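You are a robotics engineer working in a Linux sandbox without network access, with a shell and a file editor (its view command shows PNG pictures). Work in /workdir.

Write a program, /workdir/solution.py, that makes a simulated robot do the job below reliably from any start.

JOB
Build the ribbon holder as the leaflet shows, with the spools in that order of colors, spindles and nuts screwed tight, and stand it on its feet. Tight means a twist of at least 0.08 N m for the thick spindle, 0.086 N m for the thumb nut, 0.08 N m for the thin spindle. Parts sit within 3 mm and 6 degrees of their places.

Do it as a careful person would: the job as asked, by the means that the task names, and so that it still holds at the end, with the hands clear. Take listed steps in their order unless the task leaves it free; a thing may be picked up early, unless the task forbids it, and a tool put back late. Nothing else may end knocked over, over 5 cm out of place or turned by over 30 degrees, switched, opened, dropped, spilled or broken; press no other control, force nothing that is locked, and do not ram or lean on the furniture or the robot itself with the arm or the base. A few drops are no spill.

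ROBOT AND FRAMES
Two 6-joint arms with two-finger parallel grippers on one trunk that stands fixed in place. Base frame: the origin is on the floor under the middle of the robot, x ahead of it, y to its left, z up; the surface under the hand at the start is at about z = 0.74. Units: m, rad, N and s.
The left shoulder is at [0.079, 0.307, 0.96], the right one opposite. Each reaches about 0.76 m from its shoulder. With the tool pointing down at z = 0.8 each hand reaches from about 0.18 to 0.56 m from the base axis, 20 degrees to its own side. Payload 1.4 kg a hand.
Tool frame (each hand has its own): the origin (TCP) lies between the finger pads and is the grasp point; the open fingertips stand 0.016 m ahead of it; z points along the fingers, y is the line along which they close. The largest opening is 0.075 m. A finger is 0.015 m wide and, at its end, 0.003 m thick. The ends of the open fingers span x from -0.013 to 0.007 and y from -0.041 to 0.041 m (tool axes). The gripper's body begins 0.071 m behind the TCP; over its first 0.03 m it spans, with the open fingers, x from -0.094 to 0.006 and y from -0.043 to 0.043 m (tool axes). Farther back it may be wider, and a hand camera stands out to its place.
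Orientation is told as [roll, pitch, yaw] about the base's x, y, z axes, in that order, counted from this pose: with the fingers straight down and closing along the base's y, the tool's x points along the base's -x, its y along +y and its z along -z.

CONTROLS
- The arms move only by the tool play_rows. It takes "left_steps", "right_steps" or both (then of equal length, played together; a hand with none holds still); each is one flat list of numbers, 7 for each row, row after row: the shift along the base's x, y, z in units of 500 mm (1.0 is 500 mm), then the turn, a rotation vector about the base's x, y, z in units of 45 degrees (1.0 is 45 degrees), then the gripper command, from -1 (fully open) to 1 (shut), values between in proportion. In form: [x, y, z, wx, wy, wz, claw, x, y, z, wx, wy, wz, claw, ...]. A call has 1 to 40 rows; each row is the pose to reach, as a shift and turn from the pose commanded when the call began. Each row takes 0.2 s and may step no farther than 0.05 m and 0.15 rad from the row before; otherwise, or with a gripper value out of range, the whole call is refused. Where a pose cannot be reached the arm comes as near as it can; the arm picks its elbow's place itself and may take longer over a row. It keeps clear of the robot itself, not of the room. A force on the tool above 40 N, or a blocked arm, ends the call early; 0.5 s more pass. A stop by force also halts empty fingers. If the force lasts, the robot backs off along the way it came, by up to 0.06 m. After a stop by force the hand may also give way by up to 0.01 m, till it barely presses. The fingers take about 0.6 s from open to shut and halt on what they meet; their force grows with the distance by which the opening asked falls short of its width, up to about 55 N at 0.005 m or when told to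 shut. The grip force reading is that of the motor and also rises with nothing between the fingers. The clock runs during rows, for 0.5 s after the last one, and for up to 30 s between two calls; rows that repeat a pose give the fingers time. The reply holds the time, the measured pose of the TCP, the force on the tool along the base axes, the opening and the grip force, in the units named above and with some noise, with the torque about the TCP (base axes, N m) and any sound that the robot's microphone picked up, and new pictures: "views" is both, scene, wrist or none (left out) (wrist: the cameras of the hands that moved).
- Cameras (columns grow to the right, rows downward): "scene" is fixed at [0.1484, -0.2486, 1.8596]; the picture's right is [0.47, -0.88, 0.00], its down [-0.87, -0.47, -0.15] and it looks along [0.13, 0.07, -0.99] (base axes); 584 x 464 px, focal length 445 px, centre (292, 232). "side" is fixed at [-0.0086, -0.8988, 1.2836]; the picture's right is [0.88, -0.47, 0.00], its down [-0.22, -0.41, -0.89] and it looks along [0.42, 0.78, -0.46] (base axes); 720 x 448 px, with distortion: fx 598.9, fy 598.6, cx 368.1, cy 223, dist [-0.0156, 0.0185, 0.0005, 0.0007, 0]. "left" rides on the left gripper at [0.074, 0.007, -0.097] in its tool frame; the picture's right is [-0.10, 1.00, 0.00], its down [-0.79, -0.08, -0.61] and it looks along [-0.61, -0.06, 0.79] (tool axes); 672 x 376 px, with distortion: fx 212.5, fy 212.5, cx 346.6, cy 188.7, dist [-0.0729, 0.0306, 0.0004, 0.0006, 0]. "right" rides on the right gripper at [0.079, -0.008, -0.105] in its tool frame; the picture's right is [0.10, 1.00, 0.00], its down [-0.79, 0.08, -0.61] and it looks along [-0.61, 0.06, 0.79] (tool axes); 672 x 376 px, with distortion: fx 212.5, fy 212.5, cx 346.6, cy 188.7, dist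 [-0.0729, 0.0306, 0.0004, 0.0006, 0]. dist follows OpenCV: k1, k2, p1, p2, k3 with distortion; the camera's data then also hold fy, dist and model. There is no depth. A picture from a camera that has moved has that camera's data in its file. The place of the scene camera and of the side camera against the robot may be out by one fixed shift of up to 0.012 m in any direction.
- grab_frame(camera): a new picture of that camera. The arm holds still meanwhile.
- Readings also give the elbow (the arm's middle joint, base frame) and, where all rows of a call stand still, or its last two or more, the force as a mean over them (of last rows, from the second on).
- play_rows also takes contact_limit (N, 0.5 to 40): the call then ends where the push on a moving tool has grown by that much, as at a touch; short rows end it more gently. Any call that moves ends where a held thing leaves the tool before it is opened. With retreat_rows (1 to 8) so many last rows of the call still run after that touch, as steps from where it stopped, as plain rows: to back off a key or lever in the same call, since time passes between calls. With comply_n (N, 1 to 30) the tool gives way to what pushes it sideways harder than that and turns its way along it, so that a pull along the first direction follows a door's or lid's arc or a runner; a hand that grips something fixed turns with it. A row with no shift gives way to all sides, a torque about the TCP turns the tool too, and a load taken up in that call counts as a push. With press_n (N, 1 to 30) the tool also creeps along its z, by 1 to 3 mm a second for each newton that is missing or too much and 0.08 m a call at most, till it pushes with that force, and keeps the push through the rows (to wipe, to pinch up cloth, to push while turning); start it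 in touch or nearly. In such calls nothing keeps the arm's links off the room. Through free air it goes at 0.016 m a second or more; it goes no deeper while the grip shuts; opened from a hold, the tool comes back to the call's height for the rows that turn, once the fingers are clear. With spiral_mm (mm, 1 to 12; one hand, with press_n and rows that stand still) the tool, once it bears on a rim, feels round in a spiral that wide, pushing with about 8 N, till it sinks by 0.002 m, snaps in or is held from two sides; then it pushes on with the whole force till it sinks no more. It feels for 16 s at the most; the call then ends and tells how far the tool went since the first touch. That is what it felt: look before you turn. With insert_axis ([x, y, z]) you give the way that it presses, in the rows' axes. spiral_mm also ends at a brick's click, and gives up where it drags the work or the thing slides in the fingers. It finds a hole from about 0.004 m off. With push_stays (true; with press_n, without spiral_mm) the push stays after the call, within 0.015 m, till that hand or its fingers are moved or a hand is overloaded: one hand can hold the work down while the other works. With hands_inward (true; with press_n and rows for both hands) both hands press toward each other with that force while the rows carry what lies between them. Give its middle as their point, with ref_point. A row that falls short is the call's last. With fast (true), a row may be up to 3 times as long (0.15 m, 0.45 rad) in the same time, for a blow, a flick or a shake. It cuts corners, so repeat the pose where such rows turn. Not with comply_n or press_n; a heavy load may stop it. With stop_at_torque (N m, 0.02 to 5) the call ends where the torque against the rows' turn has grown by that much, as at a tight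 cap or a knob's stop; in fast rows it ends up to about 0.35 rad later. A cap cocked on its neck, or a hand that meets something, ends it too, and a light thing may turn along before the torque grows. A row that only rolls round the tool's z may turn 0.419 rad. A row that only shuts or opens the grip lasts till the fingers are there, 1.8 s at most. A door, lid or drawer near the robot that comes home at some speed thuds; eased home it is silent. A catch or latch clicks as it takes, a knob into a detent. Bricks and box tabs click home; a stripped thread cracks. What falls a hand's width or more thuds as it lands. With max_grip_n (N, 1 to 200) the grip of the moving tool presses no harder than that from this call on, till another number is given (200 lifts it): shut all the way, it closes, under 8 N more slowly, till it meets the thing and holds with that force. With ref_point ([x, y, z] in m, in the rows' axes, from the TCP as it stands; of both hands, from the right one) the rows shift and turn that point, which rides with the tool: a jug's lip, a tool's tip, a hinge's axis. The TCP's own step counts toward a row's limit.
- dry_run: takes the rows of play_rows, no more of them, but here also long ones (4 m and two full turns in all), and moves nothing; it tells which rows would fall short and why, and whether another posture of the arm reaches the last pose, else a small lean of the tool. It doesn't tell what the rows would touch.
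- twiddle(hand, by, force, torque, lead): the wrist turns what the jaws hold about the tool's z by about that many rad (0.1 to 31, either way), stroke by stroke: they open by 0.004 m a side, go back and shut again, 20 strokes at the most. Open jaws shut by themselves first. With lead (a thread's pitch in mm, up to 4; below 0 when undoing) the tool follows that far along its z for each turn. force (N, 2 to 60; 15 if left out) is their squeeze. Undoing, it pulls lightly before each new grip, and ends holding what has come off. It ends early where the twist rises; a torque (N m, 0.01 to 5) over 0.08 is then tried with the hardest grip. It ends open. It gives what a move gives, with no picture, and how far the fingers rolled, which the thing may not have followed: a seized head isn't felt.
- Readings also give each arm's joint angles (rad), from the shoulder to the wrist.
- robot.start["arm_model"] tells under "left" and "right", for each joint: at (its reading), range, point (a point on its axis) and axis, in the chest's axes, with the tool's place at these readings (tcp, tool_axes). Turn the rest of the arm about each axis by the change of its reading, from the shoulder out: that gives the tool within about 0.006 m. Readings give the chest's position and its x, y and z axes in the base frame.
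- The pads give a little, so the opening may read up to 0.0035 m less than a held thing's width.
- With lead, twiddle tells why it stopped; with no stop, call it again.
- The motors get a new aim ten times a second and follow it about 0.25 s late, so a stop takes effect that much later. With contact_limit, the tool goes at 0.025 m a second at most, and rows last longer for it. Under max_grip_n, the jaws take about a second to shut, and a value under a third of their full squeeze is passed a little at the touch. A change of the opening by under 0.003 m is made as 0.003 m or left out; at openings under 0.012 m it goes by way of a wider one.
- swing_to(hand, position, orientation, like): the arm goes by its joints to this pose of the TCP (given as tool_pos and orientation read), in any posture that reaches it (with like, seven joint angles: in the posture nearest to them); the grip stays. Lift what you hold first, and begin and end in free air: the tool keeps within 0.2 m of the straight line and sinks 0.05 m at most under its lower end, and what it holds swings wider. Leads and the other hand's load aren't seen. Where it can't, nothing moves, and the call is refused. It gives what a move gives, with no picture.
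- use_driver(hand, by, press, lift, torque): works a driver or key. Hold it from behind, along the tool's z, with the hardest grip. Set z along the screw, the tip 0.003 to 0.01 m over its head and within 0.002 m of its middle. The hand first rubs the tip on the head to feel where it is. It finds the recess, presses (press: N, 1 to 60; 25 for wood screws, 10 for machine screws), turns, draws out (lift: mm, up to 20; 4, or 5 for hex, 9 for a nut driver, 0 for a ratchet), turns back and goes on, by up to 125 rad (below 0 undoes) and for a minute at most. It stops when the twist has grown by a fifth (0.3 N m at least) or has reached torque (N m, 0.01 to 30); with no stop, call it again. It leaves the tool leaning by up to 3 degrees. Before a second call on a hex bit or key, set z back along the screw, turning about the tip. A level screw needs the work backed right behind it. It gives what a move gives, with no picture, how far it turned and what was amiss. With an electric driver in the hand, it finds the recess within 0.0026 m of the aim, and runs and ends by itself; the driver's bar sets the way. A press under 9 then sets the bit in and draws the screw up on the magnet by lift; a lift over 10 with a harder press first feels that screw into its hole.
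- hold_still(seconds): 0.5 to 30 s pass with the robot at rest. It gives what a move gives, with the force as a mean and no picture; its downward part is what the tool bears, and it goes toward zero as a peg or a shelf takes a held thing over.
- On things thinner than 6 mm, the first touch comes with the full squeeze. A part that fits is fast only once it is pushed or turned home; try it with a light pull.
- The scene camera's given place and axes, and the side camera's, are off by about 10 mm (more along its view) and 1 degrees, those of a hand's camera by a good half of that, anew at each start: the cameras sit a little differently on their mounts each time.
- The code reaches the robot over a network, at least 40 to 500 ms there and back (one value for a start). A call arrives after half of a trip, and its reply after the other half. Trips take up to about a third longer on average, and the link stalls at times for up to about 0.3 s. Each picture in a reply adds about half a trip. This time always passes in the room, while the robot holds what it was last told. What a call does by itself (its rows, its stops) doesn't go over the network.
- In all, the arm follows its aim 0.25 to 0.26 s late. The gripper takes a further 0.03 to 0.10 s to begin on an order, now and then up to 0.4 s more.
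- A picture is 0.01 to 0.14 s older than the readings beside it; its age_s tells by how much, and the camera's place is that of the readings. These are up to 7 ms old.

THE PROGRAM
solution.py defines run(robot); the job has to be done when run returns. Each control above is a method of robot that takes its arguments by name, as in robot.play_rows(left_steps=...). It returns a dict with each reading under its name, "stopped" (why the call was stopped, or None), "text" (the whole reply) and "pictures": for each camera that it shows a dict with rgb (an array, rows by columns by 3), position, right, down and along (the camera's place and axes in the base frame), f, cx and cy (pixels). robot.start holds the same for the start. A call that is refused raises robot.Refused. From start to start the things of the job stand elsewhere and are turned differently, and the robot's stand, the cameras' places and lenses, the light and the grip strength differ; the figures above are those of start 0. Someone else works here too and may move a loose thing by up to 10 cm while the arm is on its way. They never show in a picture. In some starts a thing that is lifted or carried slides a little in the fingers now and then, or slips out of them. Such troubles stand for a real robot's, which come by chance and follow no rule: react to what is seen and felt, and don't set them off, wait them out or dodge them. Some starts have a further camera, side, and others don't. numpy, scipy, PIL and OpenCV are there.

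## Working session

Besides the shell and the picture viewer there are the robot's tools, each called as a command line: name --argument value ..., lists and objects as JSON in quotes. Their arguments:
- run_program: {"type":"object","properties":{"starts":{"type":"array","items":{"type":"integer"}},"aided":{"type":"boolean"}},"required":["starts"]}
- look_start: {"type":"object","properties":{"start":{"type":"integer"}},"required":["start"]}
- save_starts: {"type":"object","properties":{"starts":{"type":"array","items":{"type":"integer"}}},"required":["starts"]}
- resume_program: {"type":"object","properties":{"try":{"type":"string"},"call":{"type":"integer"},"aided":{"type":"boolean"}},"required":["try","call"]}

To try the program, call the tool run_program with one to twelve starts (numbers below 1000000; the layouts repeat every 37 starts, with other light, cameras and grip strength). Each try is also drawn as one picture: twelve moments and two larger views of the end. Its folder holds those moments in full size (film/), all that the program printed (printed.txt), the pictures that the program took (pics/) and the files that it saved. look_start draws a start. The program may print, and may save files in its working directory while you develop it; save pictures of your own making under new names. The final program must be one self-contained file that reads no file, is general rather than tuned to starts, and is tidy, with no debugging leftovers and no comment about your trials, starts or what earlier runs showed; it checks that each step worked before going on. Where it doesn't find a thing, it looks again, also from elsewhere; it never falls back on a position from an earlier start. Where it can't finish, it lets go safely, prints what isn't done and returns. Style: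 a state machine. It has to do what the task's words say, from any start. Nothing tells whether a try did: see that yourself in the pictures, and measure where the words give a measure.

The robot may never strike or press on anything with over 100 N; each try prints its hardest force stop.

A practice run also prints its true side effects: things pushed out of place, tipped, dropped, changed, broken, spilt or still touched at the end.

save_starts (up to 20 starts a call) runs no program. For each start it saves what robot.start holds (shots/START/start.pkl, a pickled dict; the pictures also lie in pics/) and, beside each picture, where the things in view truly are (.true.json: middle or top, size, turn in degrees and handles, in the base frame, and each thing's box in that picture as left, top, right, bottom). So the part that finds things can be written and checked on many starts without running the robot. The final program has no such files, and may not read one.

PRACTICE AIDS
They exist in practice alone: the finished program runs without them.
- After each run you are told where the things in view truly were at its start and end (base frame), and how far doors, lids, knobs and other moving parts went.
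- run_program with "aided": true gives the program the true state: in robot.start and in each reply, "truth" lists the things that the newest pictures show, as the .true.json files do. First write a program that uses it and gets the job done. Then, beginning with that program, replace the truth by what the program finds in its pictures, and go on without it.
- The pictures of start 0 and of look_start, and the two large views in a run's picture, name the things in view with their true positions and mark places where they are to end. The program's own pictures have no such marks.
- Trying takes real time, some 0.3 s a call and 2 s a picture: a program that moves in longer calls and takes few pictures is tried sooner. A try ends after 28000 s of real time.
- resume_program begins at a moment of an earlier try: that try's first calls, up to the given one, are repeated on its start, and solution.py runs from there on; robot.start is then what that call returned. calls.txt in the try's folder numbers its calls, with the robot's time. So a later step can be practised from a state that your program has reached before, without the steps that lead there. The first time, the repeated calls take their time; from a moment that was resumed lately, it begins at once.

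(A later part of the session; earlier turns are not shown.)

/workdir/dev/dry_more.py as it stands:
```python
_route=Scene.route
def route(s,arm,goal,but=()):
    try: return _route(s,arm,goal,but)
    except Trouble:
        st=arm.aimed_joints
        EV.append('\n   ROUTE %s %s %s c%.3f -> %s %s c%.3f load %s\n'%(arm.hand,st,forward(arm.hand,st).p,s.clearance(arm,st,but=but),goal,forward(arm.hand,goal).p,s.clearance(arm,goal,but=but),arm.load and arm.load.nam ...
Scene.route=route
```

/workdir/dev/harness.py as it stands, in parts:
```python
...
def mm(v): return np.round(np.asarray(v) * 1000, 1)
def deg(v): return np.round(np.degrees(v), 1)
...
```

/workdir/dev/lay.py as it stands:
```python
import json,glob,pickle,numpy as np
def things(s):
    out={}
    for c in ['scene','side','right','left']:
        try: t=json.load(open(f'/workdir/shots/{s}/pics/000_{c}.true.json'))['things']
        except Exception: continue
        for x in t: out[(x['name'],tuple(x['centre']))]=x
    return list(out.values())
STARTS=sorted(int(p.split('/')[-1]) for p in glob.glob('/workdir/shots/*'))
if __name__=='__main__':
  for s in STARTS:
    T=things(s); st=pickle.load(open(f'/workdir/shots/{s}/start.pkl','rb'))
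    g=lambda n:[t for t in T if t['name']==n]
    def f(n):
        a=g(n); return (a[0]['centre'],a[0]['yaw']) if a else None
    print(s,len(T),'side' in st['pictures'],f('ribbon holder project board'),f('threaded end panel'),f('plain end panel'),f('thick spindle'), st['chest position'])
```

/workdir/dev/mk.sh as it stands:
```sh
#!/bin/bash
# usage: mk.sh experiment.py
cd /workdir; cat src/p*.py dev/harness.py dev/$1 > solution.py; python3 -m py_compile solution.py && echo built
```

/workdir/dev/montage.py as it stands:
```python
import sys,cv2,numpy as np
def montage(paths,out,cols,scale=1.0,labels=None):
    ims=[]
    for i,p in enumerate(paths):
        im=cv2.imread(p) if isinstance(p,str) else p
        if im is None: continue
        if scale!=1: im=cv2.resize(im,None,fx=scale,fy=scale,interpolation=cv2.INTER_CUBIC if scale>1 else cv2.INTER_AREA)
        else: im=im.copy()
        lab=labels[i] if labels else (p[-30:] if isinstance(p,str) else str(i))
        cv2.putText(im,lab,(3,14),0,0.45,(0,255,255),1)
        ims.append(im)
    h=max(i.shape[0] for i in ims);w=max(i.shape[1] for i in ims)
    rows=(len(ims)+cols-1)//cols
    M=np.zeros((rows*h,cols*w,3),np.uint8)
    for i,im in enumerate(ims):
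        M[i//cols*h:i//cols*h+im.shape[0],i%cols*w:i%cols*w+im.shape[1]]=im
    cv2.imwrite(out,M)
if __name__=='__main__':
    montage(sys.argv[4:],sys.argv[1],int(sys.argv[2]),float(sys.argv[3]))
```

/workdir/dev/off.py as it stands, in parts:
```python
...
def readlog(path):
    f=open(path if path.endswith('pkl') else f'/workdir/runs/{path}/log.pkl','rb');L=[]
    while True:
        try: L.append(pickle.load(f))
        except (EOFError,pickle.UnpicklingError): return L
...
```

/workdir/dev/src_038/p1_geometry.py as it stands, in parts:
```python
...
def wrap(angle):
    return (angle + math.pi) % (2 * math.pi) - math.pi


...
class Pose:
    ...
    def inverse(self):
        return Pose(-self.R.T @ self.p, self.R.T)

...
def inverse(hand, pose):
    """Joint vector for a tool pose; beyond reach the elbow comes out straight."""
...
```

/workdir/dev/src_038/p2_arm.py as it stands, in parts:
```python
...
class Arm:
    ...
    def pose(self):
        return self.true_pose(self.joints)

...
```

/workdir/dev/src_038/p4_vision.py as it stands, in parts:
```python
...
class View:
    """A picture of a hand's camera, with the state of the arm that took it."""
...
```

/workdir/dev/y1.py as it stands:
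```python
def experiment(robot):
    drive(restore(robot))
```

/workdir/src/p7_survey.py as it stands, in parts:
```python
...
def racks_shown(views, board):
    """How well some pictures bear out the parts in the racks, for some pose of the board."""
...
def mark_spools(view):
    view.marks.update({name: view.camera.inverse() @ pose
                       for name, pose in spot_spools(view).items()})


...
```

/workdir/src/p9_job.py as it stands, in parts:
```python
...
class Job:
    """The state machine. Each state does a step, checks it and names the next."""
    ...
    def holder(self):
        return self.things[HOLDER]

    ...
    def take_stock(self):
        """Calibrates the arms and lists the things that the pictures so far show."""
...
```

```bash
cd /workdir/dev; ls ../runs | tail -40 | tr '\n' ' '; df -h /workdir | tail -1; cat > t3.py <<'E'
from off import *
import off
for run in sys.argv[1:]:
    L=readlog(run); cks=sorted(glob.glob(f'/workdir/runs/{run}/ck/*'))
    T=[t for t in L[0][2]['truth'] if 'threaded' in t['name']][0]
    class R: start=L[0][2]
    job=Job(R);out=[];views=job.views;goal=14
    for n,k,r in L[1:]:
        if 'left_tool_pos' in r: job.link.reply=r
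        for a in job.arms:
            if a.hand in (r.get('pictures') or {}): views.append(View(a,r['pictures'][a.hand]));mark_spools(views[-1])
        if len(views)==goal:
            t0=time.process_time()
            try:
                job.take_stock();b=job.scene.board.pose
                out.append('%d: panel on board %s yaw %.1f racks %.2f n=%d cpu %.0f'%(goal,mm(b.inverse()(job.holder.pose.p)[:2]),deg(wrap(job.holder.pose.yaw-b.yaw)),racks_shown(views,b),len(job.things),time.process_time()-t0))
            except Trouble as e: out.append('%d: %s'%(goal,e))
            if goal==32: break
            goal=32
    print(run,' | '.join(out),flush=True);L=None
E
(python3 t3.py 038_start28 038_start20 038_start26 > /tmp/a.txt 2>&1 &) ; python3 t3.py 037_start19 038_start21 038_start81; sleep 5; cat /tmp/a.txt
```

```text
033_start59 033_start62 033_start69 034_start0 034_start1 034_start2 034_start3 034_start4 034_start5 035_start0 035_start1 035_start2 035_start3 035_start4 035_start5 036_start0 037_start12 037_start13 037_start14 037_start15 037_start16 037_start17 037_start19 037_start27 037_start32 037_start6 037_start7 037_start9 038_start20 038_start21 038_start23 038_start24 038_start26 038_start28 038_start29 038_start30 038_start31 038_start35 038_start78 038_start81 /dev/vda        252G   12G   70G  15% /
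037_start19 14: panel on board [-15.6  -0.5] yaw -0.2 racks 0.73 n=15 cpu 6 | 32: panel on board [-14.9  -0. ] yaw -0.0 racks 0.75 n=15 cpu 13
038_start21 14: panel on board [-15.5   1. ] yaw 0.2 racks 0.55 n=15 cpu 24 | 32: panel on board [-14.8   0.7] yaw 0.1 racks 0.82 n=15 cpu 15
038_start81 14: panel on board [-16.6   2.1] yaw 0.0 racks 0.65 n=15 cpu 6 | 32: panel on board [-15.9  -1. ] yaw 0.1 racks 0.57 n=15 cpu 17
038_start28 14: panel on board [-16.7   2.3] yaw 0.1 racks 0.73 n=15 cpu 6 | 32: panel on board [-15.6  -0.1] yaw -0.2 racks 0.81 n=15 cpu 14
038_start20 14: panel on board [-16.9   3.6] yaw 0.0 racks 0.49 n=15 cpu 33 | 32: panel on board [-15.9  -0.6] yaw 0.2 racks 0.75 n=15 cpu 13
```

```bash
cd /workdir/dev; cat /tmp/a.txt; (XOFF=-0.004 timeout 560 python3 dry.py 4 21 28 33 36 > /tmp/a.txt 2>&1 &) ; XOFF=-0.004 timeout 560 python3 dry.py 7 23 31 34 19; sleep 20; cat /tmp/a.txt
```

```text
038_start28 14: panel on board [-16.7   2.3] yaw 0.1 racks 0.73 n=15 cpu 6 | 32: panel on board [-15.6  -0.1] yaw -0.2 racks 0.81 n=15 cpu 14
038_start20 14: panel on board [-16.9   3.6] yaw 0.0 racks 0.49 n=15 cpu 33 | 32: panel on board [-15.9  -0.6] yaw 0.2 racks 0.75 n=15 cpu 13
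7 t 1303 calls 533 pics 80 cpu 60 room -0.02 body 0.003  drag-thr(0.35,-0.09) LLLLLLL r-lead(0.48,0.00,-98)  r-lead(0.35,-0.06,-132) R r-lead(0.48,0.00,-97)  
23 t 1399 calls 548 pics 83 cpu 70 room -0.02 body 9.000 R drag-thr(0.37,-0.08) LLRLRLLL r-lead(0.45,0.05,-90)  r-lead(0.42,-0.07,-124)  r-lead(0.40,-0.08,-141)  r-lead(0.49,-0.01,-98)  
31 t 1420 calls 600 pics 84 cpu 113 room 0.05 body 0.017 LR drag-thr(0.29,-0.04) RLLLLLL r-lead(0.38,0.13,-82) R r-lead(0.33,-0.05,-116)  r-lead(0.48,0.01,-98)  
34 t 1269 calls 511 pics 80 cpu 69 room -0.02 body 0.084 R drag-thr(0.38,-0.17) RLLLL r-lead(0.49,-0.00,-97)  r-lead(0.35,-0.11,-97) R r-lead(0.49,-0.00,-97)  
19 t 1362 calls 540 pics 81 cpu 70 room -0.02 body 9.000 R drag-thr(0.38,-0.16) LLLLLLL r-lead(0.49,0.00,-98)  r-lead(0.41,-0.18,-132)  r-lead(0.56,-0.15,-114)  
4 t 1347 calls 534 pics 81 cpu 88 room -0.02 body 0.012 R drag-thr(0.36,-0.10) RLLLLLL r-lead(0.45,0.05,-90)  r-lead(0.32,-0.04,-107)  r-lead(0.45,0.05,-89)  
21 t 1392 calls 538 pics 82 cpu 80 room 0.07 body 0.044 R drag-thr(0.36,-0.12) LRLLLLLL r-lead(0.45,0.06,-89)  r-lead(0.33,-0.08,-89)  r-lead(0.45,0.06,-89)  
28 t 1264 calls 509 pics 80 cpu 73 room 0.05 body 0.064 RR drag-thr(0.36,-0.13) RLLL r-lead(0.49,0.01,-98)  r-lead(0.36,-0.07,-132) R r-lead(0.49,0.01,-98)  
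33 t 1366 calls 533 pics 81 cpu 82 room -0.02 body 9.000  drag-thr(0.42,-0.21) LRRLLLLLL r-lead(0.52,-0.01,-98)  r-lead(0.42,-0.21,-132)  r-lead(0.55,-0.15,-114)  
```

```bash
cd /workdir; cat src/p8a_planning.py src/p8b_eyes.py
```

```text
# ---------------------------------------------------------------------------
# Planning of grasps and places
# ---------------------------------------------------------------------------

YAWS = np.radians(np.arange(0, 360, 15))
# Leans of the hand on a round part: forward to reach far, backward to work near the body.
SMALL_LEAN = (0.0, 0.13, 0.26)
FORWARD_LEAN = (*SMALL_LEAN, 0.39, 0.5, 0.6)
ANY_LEAN = (*FORWARD_LEAN, 0.75, 0.9, -0.13, -0.26, -0.39, -0.5, -0.6, -0.75, -0.9, -1.05)
# Leans on a nut that has fallen over, and the tilts at which a nut can lie.
OVERTURNED_LEAN = tuple(side * lean for lean in np.arange(1.2, 2.6, 0.15) for side in (-1, 1))
NUT_TILTS = (0.0, 0.73, math.pi / 2, math.pi)
PAD = np.array([-0.003, 0.0, 0.009])
FINGER_ROOM, LEAST_GAP = 0.009, 0.0015
Stance = collections.namedtuple("Stance", "cost pose held")


def in_fingers(tips, lean=0.0):
    """Pose in the tool's frame of a round thing, with the fingertips at a level of it."""
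    axes = (about(1, -lean) @ TOOL_DOWN).T
    return Pose(PAD - (tips + 0.007 * math.cos(lean) + 0.01 * abs(math.sin(lean))) * axes[:, 2], axes)


def way_in(pose):
    """A leaning hand also needs room above, to come down past what it reaches under."""
    poses = [pose.backed(distance) for distance in (0, 0.025, 0.055)]
    return poses + [poses[-1].shifted(0.05 * span(pose.axis) * UP)]


def best_stance(scene, arm, target, helds, opening, way=way_in, but=(), yaws=YAWS,
                steady=False, least_gap=LEAST_GAP):
    """The best tool pose that has a round thing, held in one of some ways, at a target.

    `way` gives for a tool pose all those that have to be in reach and clear.
    Near the base and near the vertical the arm is at its most exact. A
    `steady` hand rather stays turned as it is.
    """
    options, present = [], arm.pose
    for held, yaw in itertools.product(helds, yaws):
        pose = target @ Pose(R=about(2, yaw)) @ held.inverse()
        if pose.axis[2] > -0.3 or joint_room(inverse(arm.hand, pose)) < -0.1:
            continue
        stations = np.array([arm.solve(station) for station in way(pose)])
        room = joint_room(stations)
        if room > 0.0:
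            hub = span(pose(-HUB_TO_TCP) - ROOT[arm.hand])
            cost = (np.interp(hub, (0.4, 0.47, 0.57), (0, 0.14, 1.0)) + 0.5 * angle_between(pose.axis, -UP)
                    + 0.3 * angle_between(pose.axis, -target.axis) + max(0.0, 0.12 - room)
                    + (1.0 if steady else 0.01) * np.linalg.norm(turn_vector(pose.R @ present.R.T)))
            options.append((Stance(cost, pose, held), stations))
    best, but = None, [*but, *scene.arms]
    touched = [thing for thing in scene.things.values() if thing.pose is target]
    wary = not any(thing.name in RACK_Y for thing in touched)
    for stance, stations in sorted(options, key=lambda option: option[0].cost):
        if best and best.cost < stance.cost:
            break
        if all(scene.clearance(arm, joints, opening, but, wary) > least_gap for joints in stations):
            gap = min(scene.clearance(arm, joints, opening, [ROOM, scene.board, *touched, *but], wary)
                      for joints in stations)
            stance = stance._replace(cost=stance.cost + 25 * max(0.0, 0.012 - gap))
            if (not best or stance.cost < best.cost) and all(
                    scene.allows(arm, joints) for joints in (stations[0], stations[-1])):
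                best = stance
    return best


def bite(thing, held):
    """How deep between the fingers the axis of a round thing lies, over its gripped part."""
    return -FINGER_FACE.distance(held(np.outer(np.linspace(thing.tips, -0.002, 6), UP))).min()


def grasp_for(scene, arm, thing, leans, steady=False):
    """How an arm can take a round thing, if it can.

    Where any lean will do, the grip may if need be also lie off the middle,
    the hand turn far from the thing's axis, and a fingertip touch the board.
    """
    choices = [([in_fingers(thing.tips, lean) for lean in leans], LEAST_GAP)]
    if leans is ANY_LEAN:
        overturned = angle_between(thing.pose.axis, UP) > 0.5
        helds = [in_fingers(thing.tips + rise, lean) @ Pose((aside, 0, 0)) for lean, rise, aside in itertools.product(
            leans + OVERTURNED_LEAN * int(overturned), (0, 0.003, -0.004), (0, 0.004, -0.004, 0.008, -0.008))]
        choices += [([held for held in helds if bite(thing, held) > least], gap)
                    for least, gap in ((0.0055, LEAST_GAP), (0.0045, -0.001), (0.0033, -0.002))]
    for helds, gap in choices:
        stance = best_stance(scene, arm, thing.pose, helds, min(WIDEST, thing.width + 2 * FINGER_ROOM),
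                             steady=steady, least_gap=gap)
        if stance:
            return stance
    return None


def orbit(arm, target, held, first, last, step):
    """Tool poses that turn a held thing on the spot, from one roll of the wrist to another."""
    def turned(yaw):
        return target @ Pose(R=about(2, yaw)) @ held.inverse()

    ends = []
    for roll in (first, last):
        yaw = 0.0
        for _ in range(4):
            yaw += wrap(arm.solve(turned(yaw))[5] - roll)
        ends.append(yaw)
    swing = first - last + wrap(ends[1] - ends[0] - (first - last))
    return [turned(ends[0] + part) for part in np.linspace(0, swing, 1 + math.ceil(abs(swing) / step))]


def gap_to(thing, points):
    """How near some points come to a thing."""
    local = thing.pose.inverse()(points)
    return min(solid.distance(local).min() for solid in thing.all_solids)


RIM = np.vstack([segment((*start, -0.005), (*end, -0.005), 0.012)[:, :3] for start, end
                 in zip(panel_outline(), np.roll(panel_outline(), -1, axis=0))]
                + [[(x, y, -0.005) for x, y in panel_outline()]])
CORNERS = np.array([(x, y * side, 0) for x, y in ((-0.045, 0.088), (0.04, 0.07)) for side in (-1, 1)])
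HOLES = np.array([(*HOLE[name], 0) for name in ("thick", "thin")])


def track(start, goal, step=0.01):
    """Poses of the holder as it slides from one place to another."""
    length = max(span(goal.p - start.p), 0.12 * abs(wrap(goal.yaw - start.yaw)))
    return [start.toward(goal, part) for part in np.linspace(0, 1, 2 + int(length / step))]


def crowds(places, thing, start, goal):
    """At which places a loose part would be in the holder's way, or too near its goal to be taken."""
    swept = np.vstack([pose(RIM) for pose in track(start, goal, 0.02)])
    return ((cdist(places[:, :2], swept[:, :2]).min(1) < thing.width / 2 + 0.02)
            | (cdist(places[:, :2], goal(RIM)[:, :2]).min(1) < 0.058))


def plan_slide(scene, holder, unfitness, yaws):
    """The best place for the holder, and the loose parts that lie in its way there."""
    here = settled(holder.pose)
    loose = [thing for thing in scene.standing() if thing.name in LOOSE]
    fixed = [scene.racks, *scene.standing(holder, *loose)]
    least_gap = min([0.012] + [gap_to(thing, here(RIM)) - 0.003 for thing in fixed])
    moves = sorted((0.12 + span(shift) + 0.04 * abs(yaw), yaw, *shift)
                   for shift in grid(0.015, 0.24, 0.3) for yaw in yaws)
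    best = (unfitness(here), None, [])
    for effort, yaw, *shift in moves:
        if effort > best[0]:
            break
        goal = here.shifted(shift).turned(about(2, yaw))
        supported = scene.on_board(goal(RIM), -0.045) and scene.on_board(goal(HOLES), 0.012)
        cost = effort + unfitness(goal) if supported else math.inf
        cost += 0.15 * (cost < best[0] and not scene.on_board(goal(RIM), -0.018))
        if cost < best[0]:
            swept = np.vstack([pose(RIM) for pose in track(here, goal, 0.02)])
            if min(gap_to(thing, swept) for thing in fixed) > least_gap:
                in_way = [thing for thing in loose if crowds(thing.pose.p[None], thing, here, goal)[0]]
                best = min(best, (cost + 0.12 * len(in_way), goal, in_way), key=lambda b: b[0])
    if best[0] == math.inf:
        raise Trouble("there is no place on the board at which the holder can be worked on")
    return best[1:]


def free_places(scene, arm, holder_goal=None):
    """Level poses on the board for an arm's load, those handiest for the right arm first."""
    thing = arm.load
    places = scene.board.pose(grid(0.015, *(BOARD_HALF - thing.width / 2 - 0.012)))
    cost = 0.3 * cdist([thing.pose.p[:2]], places[:, :2])[0] + 3 * np.maximum(0, 0.29 - places[:, 0])
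    for hand, reach, weight in (("right", 0.44, 3), ("right", 0.53, 10),
                                (arm.hand, 0.46 - 0.16 * arm.held.axis[0], 3)):
        cost += weight * np.maximum(0, cdist([ROOT[hand][:2]], places[:, :2])[0] - reach)
    for other in [scene.racks, *scene.standing(thing)]:
        local = other.pose.inverse()(places + 0.008 * UP)
        gaps = np.min([solid.distance(local) for solid in other.all_solids], 0) - thing.width / 2
        if other.name in LOOSE:
            gaps = cdist([other.pose.p[:2]], places[:, :2])[0] - (other.width + thing.width) / 2
        wanted = 0.075 if other.name in RACK_Y else 0.045
        cost += np.where(gaps < 0.018, np.inf, 4 * np.maximum(0, wanted - gaps))
    here = scene.things[HOLDER].pose
    for shift in 0.01 * grid(1, 1, 1):
        cost[crowds(places + shift, thing, here, holder_goal or here)] = np.inf
    return [Pose((*places[index, :2], BOARD + thing.height))
            for index in np.argsort(cost) if np.isfinite(cost[index])]


ON_FEET = Pose((0, 0, 0.045), about(1, -math.pi / 2))


def settled(pose):
    """The holder at rest on the board near a pose: lying on its threaded panel, or on its feet."""
    rest = Pose((0, 0, PANEL)) if pose.axis[2] > 0.7 else ON_FEET
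    return Pose((*pose.p[:2], BOARD), about(2, bearing(pose.R[:, 1]) - math.pi / 2)) @ rest


def plan_standing(scene, arm):
    """The tool pose, not far off, that stands the holder in an arm's hand on its feet."""
    feet = [(-0.045, y, z) for y in (-0.088, 0.088) for z in (-PANEL, BODY + PANEL)]
    options = []
    for place, yaw in itertools.product(scene.board.pose(grid(0.02, *BOARD_HALF)), YAWS):
        stand = Pose(place, about(2, yaw)) @ ON_FEET
        if span(place - arm.pose.p) < 0.3 and scene.on_board(stand(feet), 0.015):
            pose = stand @ arm.held.inverse()
            joints, hub = inverse(arm.hand, pose), span(pose(-HUB_TO_TCP) - ROOT[arm.hand])
            if joint_room(joints) > 0.15:
                options.append((np.linalg.norm(joints - arm.joints) + 10 * max(0.0, hub - 0.42), pose))
    for _, pose in sorted(options, key=lambda option: option[0]):
        if scene.clearance(arm, arm.solve(pose.shifted(0.012 * UP))) > 0.009:
            return pose
    raise Trouble("there is no place to stand the holder")

# ---------------------------------------------------------------------------
# Keeping track of things
# ---------------------------------------------------------------------------

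SWAYS = [turn((x, y, 0)) for x, y in itertools.product(np.radians(np.arange(-24, 25, 4)), repeat=2)]


def resting(scene, thing, place, axes):
    """The pose in which a thing with some axes rests on what is under a place."""
    corners = np.vstack([solid.corners for solid in thing.solids]) @ axes.T
    floor = BOARD if scene.on_board(place) else TABLE
    return Pose((*(place - corners.mean(0))[:2], floor - corners[:, 2].min()), axes)


def middle_of(thing):
    return thing.pose(np.vstack([solid.corners for solid in thing.solids]).mean(0))


class Eyes:
    """Finds things again and measures them, with the hands' cameras."""

    def __init__(self, scene):
        self.scene = scene

    def note_spool(self, spool, pose, view):
        """Takes over a spool's pose; one that is about level lies flat on what is under it."""
        if angle_between(pose.axis, UP) < 0.1:
            sight, level = pose.p - view.camera.p, resting(self.scene, spool, pose.p, np.eye(3)).p[2]
            pose = Pose(pose.p + sight / sight[2] * np.clip(level - pose.p[2], -0.003, 0.003))
        spool.pose = pose

    def locate_spool(self, spool, view):
        """Looks for a spool where it was and, if it isn't there, for all of them anywhere."""
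        pose, met = fit_spool(view, spool, spool.pose, self.scene.screens(spool))
        if met > 0.8 and ring_colour(view, spool, pose) == spool.name:
            self.note_spool(spool, pose, view)
            return True
        found = spot_spools(view)
        for other in self.scene.standing():
            if other.name in found:
                pose = found[other.name]
                doubt = 0.01 + 0.05 * np.linalg.norm(pose.p - view.camera.p)
                if other is spool or span(pose.p - other.pose.p) > doubt:
                    self.note_spool(other, pose, view)
        return spool.name in found

    def fit_nut(self, nut, view, place):
        """Tries a nut upright, tipped onto its boss and its head's rim, on that rim alone, and upside down."""
        others = self.scene.screens(nut)
        best = (nut.pose, 0.0)
        for tilt in NUT_TILTS:
            shape = make_nut(nut.name, overturned=tilt > 1)
            for yaw in YAWS[::2] if tilt % math.pi else (0.0,):
                start = resting(self.scene, nut, place, about(2, yaw) @ about(1, tilt))
                sway = 0.15 if tilt or not self.scene.on_board(place, 0.012) else 0.01
                pose, met = pin_down(shape, [view], start, 0.012, (0.01, 0.01, 0.003, sway, sway, sway), others)
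                best = max(best, (pose, met - 0.05 * bool(tilt)), key=lambda pair: pair[1])
            if best[1] > 0.85:
                break
        return best

    def guesses(self, thing, view):
        """Yields fits of a thing to a picture, first where it was and then farther off."""
        others = self.scene.screens(thing)
        if thing.name in NUTS:
            yield self.fit_nut(thing, view, middle_of(thing))
            places = [pose.p for pose in find_nuts([view], self.scene)
                      if all(span(pose.p - other.pose.p) > 0.02 for other in others)]
            for place in sorted(places, key=lambda place: span(place - thing.pose.p))[:3]:
                yield self.fit_nut(thing, view, place)
        elif thing.name in RACK_Y:
            foot = (*thing.pose.p[:2], BOARD + RACK_TOP)
            yield pin_down(thing, [view], Pose(foot), 0.012, STANDING, others)
            starts = [Pose(foot, sway) for sway in SWAYS]
            pose, _ = search(thing, [view], starts, grid(0.002, 0.012, 0.012), others)
            pose, met = pin_down(thing, [view], pose, 0.003, STANDING, others)
            yield pose, met - 0.08
        elif thing.name == HOLDER:
            yield pin_down(thing, [view], settled(thing.pose), 0.0045, LYING_NEAR, others)
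            for reach, yaws in ((0.015, (-4, 0, 4)), (0.045, range(-30, 31, 5)),
                                (0.12, range(-45, 46, 5)), (0.1, range(50, 311, 5))):
                starts = [settled(thing.pose).turned(about(2, math.radians(yaw))) for yaw in yaws]
                pose, _ = search(thing, [view], starts, grid(0.0025, reach, reach), others)
                pose, met = pin_down(thing, [view], pose, 0.003, LYING_NEAR, others, (-0.03, 0, 0.03))
                yield pose, met - min(0.12, 3 * span(pose.p - thing.pose.p))
        else:
            for reach in (0.015, 0.05):
                yield pin_down(thing, [view], thing.pose, reach, IN_SLOT, others)

    def locate(self, thing, view):
        """Takes a thing's pose from a picture; tells whether the picture shows it."""
        if thing.name in SPOOLS:
            return self.locate_spool(thing, view)
        best = (thing.pose, 0.0)
        for count, fitted in enumerate(self.guesses(thing, view)):
            best = max(best, fitted, key=lambda pair: pair[1])
            if best[1] > (0.8, 0.66, 0.6)[min(count, 2)]:
                break
        if best[1] > 0.5:
            thing.pose = best[0]
        return best[1] > 0.5

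    def viewpoint(self, arm, thing, above=0.03):
        """A stance from which an arm's camera has a good view of a thing."""
        top = max(thing.pose(solid.corners)[:, 2].max() for solid in thing.solids)
        place = Pose((*middle_of(thing)[:2], max(top + above, BOARD + 0.09)))
        aside, yaws = 0.03, YAWS
        if abs(thing.pose.axis[2]) < 0.5 and isinstance(thing.solids[0], Plate):
            aside, yaws = -0.015, bearing(thing.pose.axis) + np.array([0, math.pi]) + YAWS[:5, None] - YAWS[2]
        helds = [in_fingers(0.0, lean).shifted((aside - 0.05 * lean, 0, 0)) for lean in FORWARD_LEAN]
        return best_stance(self.scene, arm, place, helds, WIDEST, lambda pose: [pose], yaws=yaws.ravel())

    def vantages(self, arm, points, slant, lowest=0.0):
        """Yields postures that show some points at about a slant from above, the nearest first.

        The fingertips stay above the height `lowest`.
        """
        postures, eyes, distances = postures_facing(arm, points, 80000)
        sights = eyes - (*points.mean(0)[:2], points[:, 2].max())
        costs = np.linalg.norm(sights, axis=1) + 0.25 * np.abs(np.arccos(unit(sights)[:, 2]) - slant)
        costs[np.isinf(distances).any(1)] = np.inf
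        for joints in postures[np.argsort(costs)[:np.isfinite(costs).sum()]]:
            if (arm.true_pose(joints)(FINGERTIPS)[:, 2].min() > lowest
                    and self.scene.clearance(arm, joints, WIDEST) > 0.035 and self.scene.allows(arm, joints)):
                yield joints

    def look_from(self, arm, goal):
        self.scene.make_way(arm)
        if not arm.load and arm.opening < WIDEST - 0.005:
            arm.set_opening(WIDEST)
        return self.scene.view_from(arm, goal)

    def outlooks(self, thing):
        """Yields arms with goals from which to look for a thing, the likeliest first."""
        arms = [arm for arm in self.scene.arms[::-1] if not arm.load]
        for arm in arms:
            stance = self.viewpoint(arm, thing)
            if stance:
                yield arm, stance.pose
        yield from sorted(((arm, joints) for arm in arms for joints in LOOKOUTS * MIRROR[arm.hand]),
                          key=lambda out: span(forward(out[0].hand, out[1]).p - thing.pose.p))

    def find(self, thing):
        """Looks at a thing, or for it from all around; returns the view that shows it."""
        for arm, goal in self.outlooks(thing):
            view = self.look_from(arm, goal)
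            if self.locate(thing, view):
                return view
        raise Trouble(f"the {thing.name} is not to be seen")

    def gauge(self, arm, view):
        """Measures where an arm's load truly sits in its fingers."""
        thing, tool = arm.load, arm.pose
        others = self.scene.screens(thing)
        most = 0.8 if thing.name in NUTS else 0.3
        # A rod's slide and its lean look alike; which it is shows when it is set down.
        step, reach, margin = (0.025, 0, 0.05) if thing.name in HOLE else (0.05, 0.009, 0.12)
        starts = [tool @ arm.held.turned(about(1, angle), PAD) for angle in np.arange(-most, most + 0.01, step)]
        start, _ = search(thing, [view], starts, grid(0.001, reach, 0.002, reach, axes=tool.R), others)
        as_taken, as_found = (fit(thing, [view], guess, IN_HAND, others, tool.R)
                              for guess in (tool @ arm.held, start))
        best = as_found if as_found[1] > max(0.5, as_taken[1] + margin) else as_taken
        if best[1] < 0.3:
            raise Trouble(f"the {thing.name} is not to be seen in the fingers")
        arm.held = tool.inverse() @ best[0]

    def watch(self, arm, view):
        """Where an arm's load is, in a picture of the other hand's camera."""
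        thing, start = arm.load, arm.pose @ arm.held
        others = self.scene.screens(thing)
        starts = [start.turned(about(2, yaw)) for yaw in np.radians((-4, -2, 0, 2, 4))]
        pose, _ = search(thing, [view], starts, grid(0.002, 0.014, 0.014, 0.008), others)
        pose, met, _ = fit(thing, [view], pose, (0.01,) * 3 + (0.05,) * 3, others, reaches=(5, 3, 2, 1.5, 1.5))
        if met < 0.45:
            raise Trouble(f"the {thing.name} is not to be seen in the fingers")
        return pose

    def sight_studs(self, arm, holder, skipped):
        """Takes an arm to where it sees the holder from above; returns the view and the studs' frame.

        So many of the best postures are `skipped`.
        """
        arm.set_opening(WIDEST)
        for attempt in range(3):
            before, corners = holder.pose, holder.pose(0.6 * CORNERS + (BODY + STUD + PANEL) * UP)
            vantages = self.vantages(arm, corners, 0.3, corners[0, 2] + 0.05)
            joints = next(itertools.islice(vantages, skipped + attempt, None), LOOKOUTS[-1] * MIRROR[arm.hand])
            view = self.scene.view_from(arm, joints)
            if self.locate(holder, view) and span(holder.pose.p - before.p) < 0.03:
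                studs = Thing("studs", [rod_solids(name, HOLE[name])[1] for name in ("thick", "thin")])
                pose, _, _ = fit(studs, [view], holder.pose, (0.001, 0.001, 0.0003, 0, 0, 0.015),
                                 reaches=(2, 1.5, 1.5))
                return view, pose @ Pose((0, 0, BODY + STUD))
        raise Trouble(f"the {arm.hand} hand's camera doesn't see the studs")

    def refine(self, thing, view):
        """Corrects a thing's pose a little in every way; tells whether the picture bears it out."""
        others = self.scene.screens(thing)
        starts = [thing.pose.turned(about(2, yaw)) for yaw in (-0.04, 0, 0.04)]
        pose, _ = search(thing, [view], starts, grid(0.002, 0.012, 0.012, 0.012), others)
        pose, met, _ = fit(thing, [view], pose, (0.005,) * 3 + (0.03,) * 3, others, reaches=(6, 4, 3, 2, 1.5, 1.5))
        if met > 0.45:
            thing.pose = pose
        return met > 0.45

    def lift_of_holder(self, holder, seat, view, rise):
        """How far a picture shows the holder lifted at a seat, by a hand that has risen so far, or None."""
        others, centre = self.scene.screens(holder), holder.pose(seat.p)
        tilts = np.linspace(-0.12, 0.12, 5)
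        starts = [holder.pose.turned(turn(vector), centre)
                  for vector in itertools.product(tilts, tilts, np.arange(-0.42, 0.15, 0.06))]
        shifts = grid(0.002, 0.008, 0.008, rise / 2 + 0.005) + (rise / 2 + 0.002) * UP
        pose, _ = search(holder, [view], starts, shifts, others)
        pose, met, _ = fit(holder, [view], pose, (0.005,) * 3 + (0.05,) * 3, others,
                           reaches=(7, 5, 4, 3, 2, 1.5, 1.5))
        return float(pose(seat.p)[2] - centre[2]) if met > 0.5 else None

    def height_over(self, thing, holder, seat):
        """How far above its seat on the holder a part is, or None if no picture shows it there."""
        corners = holder.pose(np.vstack([CORNERS - PANEL * UP, HOLES + (BODY + STUD) * UP]))
        views = (self.look_from(arm, joints) for arm in self.scene.arms[::-1]
                 for joints in itertools.islice(self.vantages(arm, corners, 0.8), 0, 20, 10))
        for view in itertools.chain([self.find(holder)], (v for v in views if self.locate(holder, v))):
            others, start = self.scene.screens(thing), holder.pose @ seat
            shifts = np.arange(-0.002, 0.015, 0.001)[:, None] * start.axis
            pose, _ = search(thing, [view], [start], shifts, others)
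            pose, met, _ = fit(thing, [view], pose, (0.0007, 0.0007, 0.003, 0.02, 0.02, 0.01), others)
            if met > 0.5:
                return float((pose.p - start.p) @ start.axis)
        return None
```

```bash
cd /workdir/dev; cat /tmp/a.txt | tail -1; ./mk.sh y1.py; rm -rf src_039; cp -r ../src src_039
```

```text
36 t 1422 calls 549 pics 83 cpu 80 room 0.00 body 0.052 RR drag-thr(0.33,-0.08) LLLLLLLL r-lead(0.45,0.06,-89)  r-lead(0.36,-0.03,-124)  r-lead(0.45,0.06,-90)  
built
```

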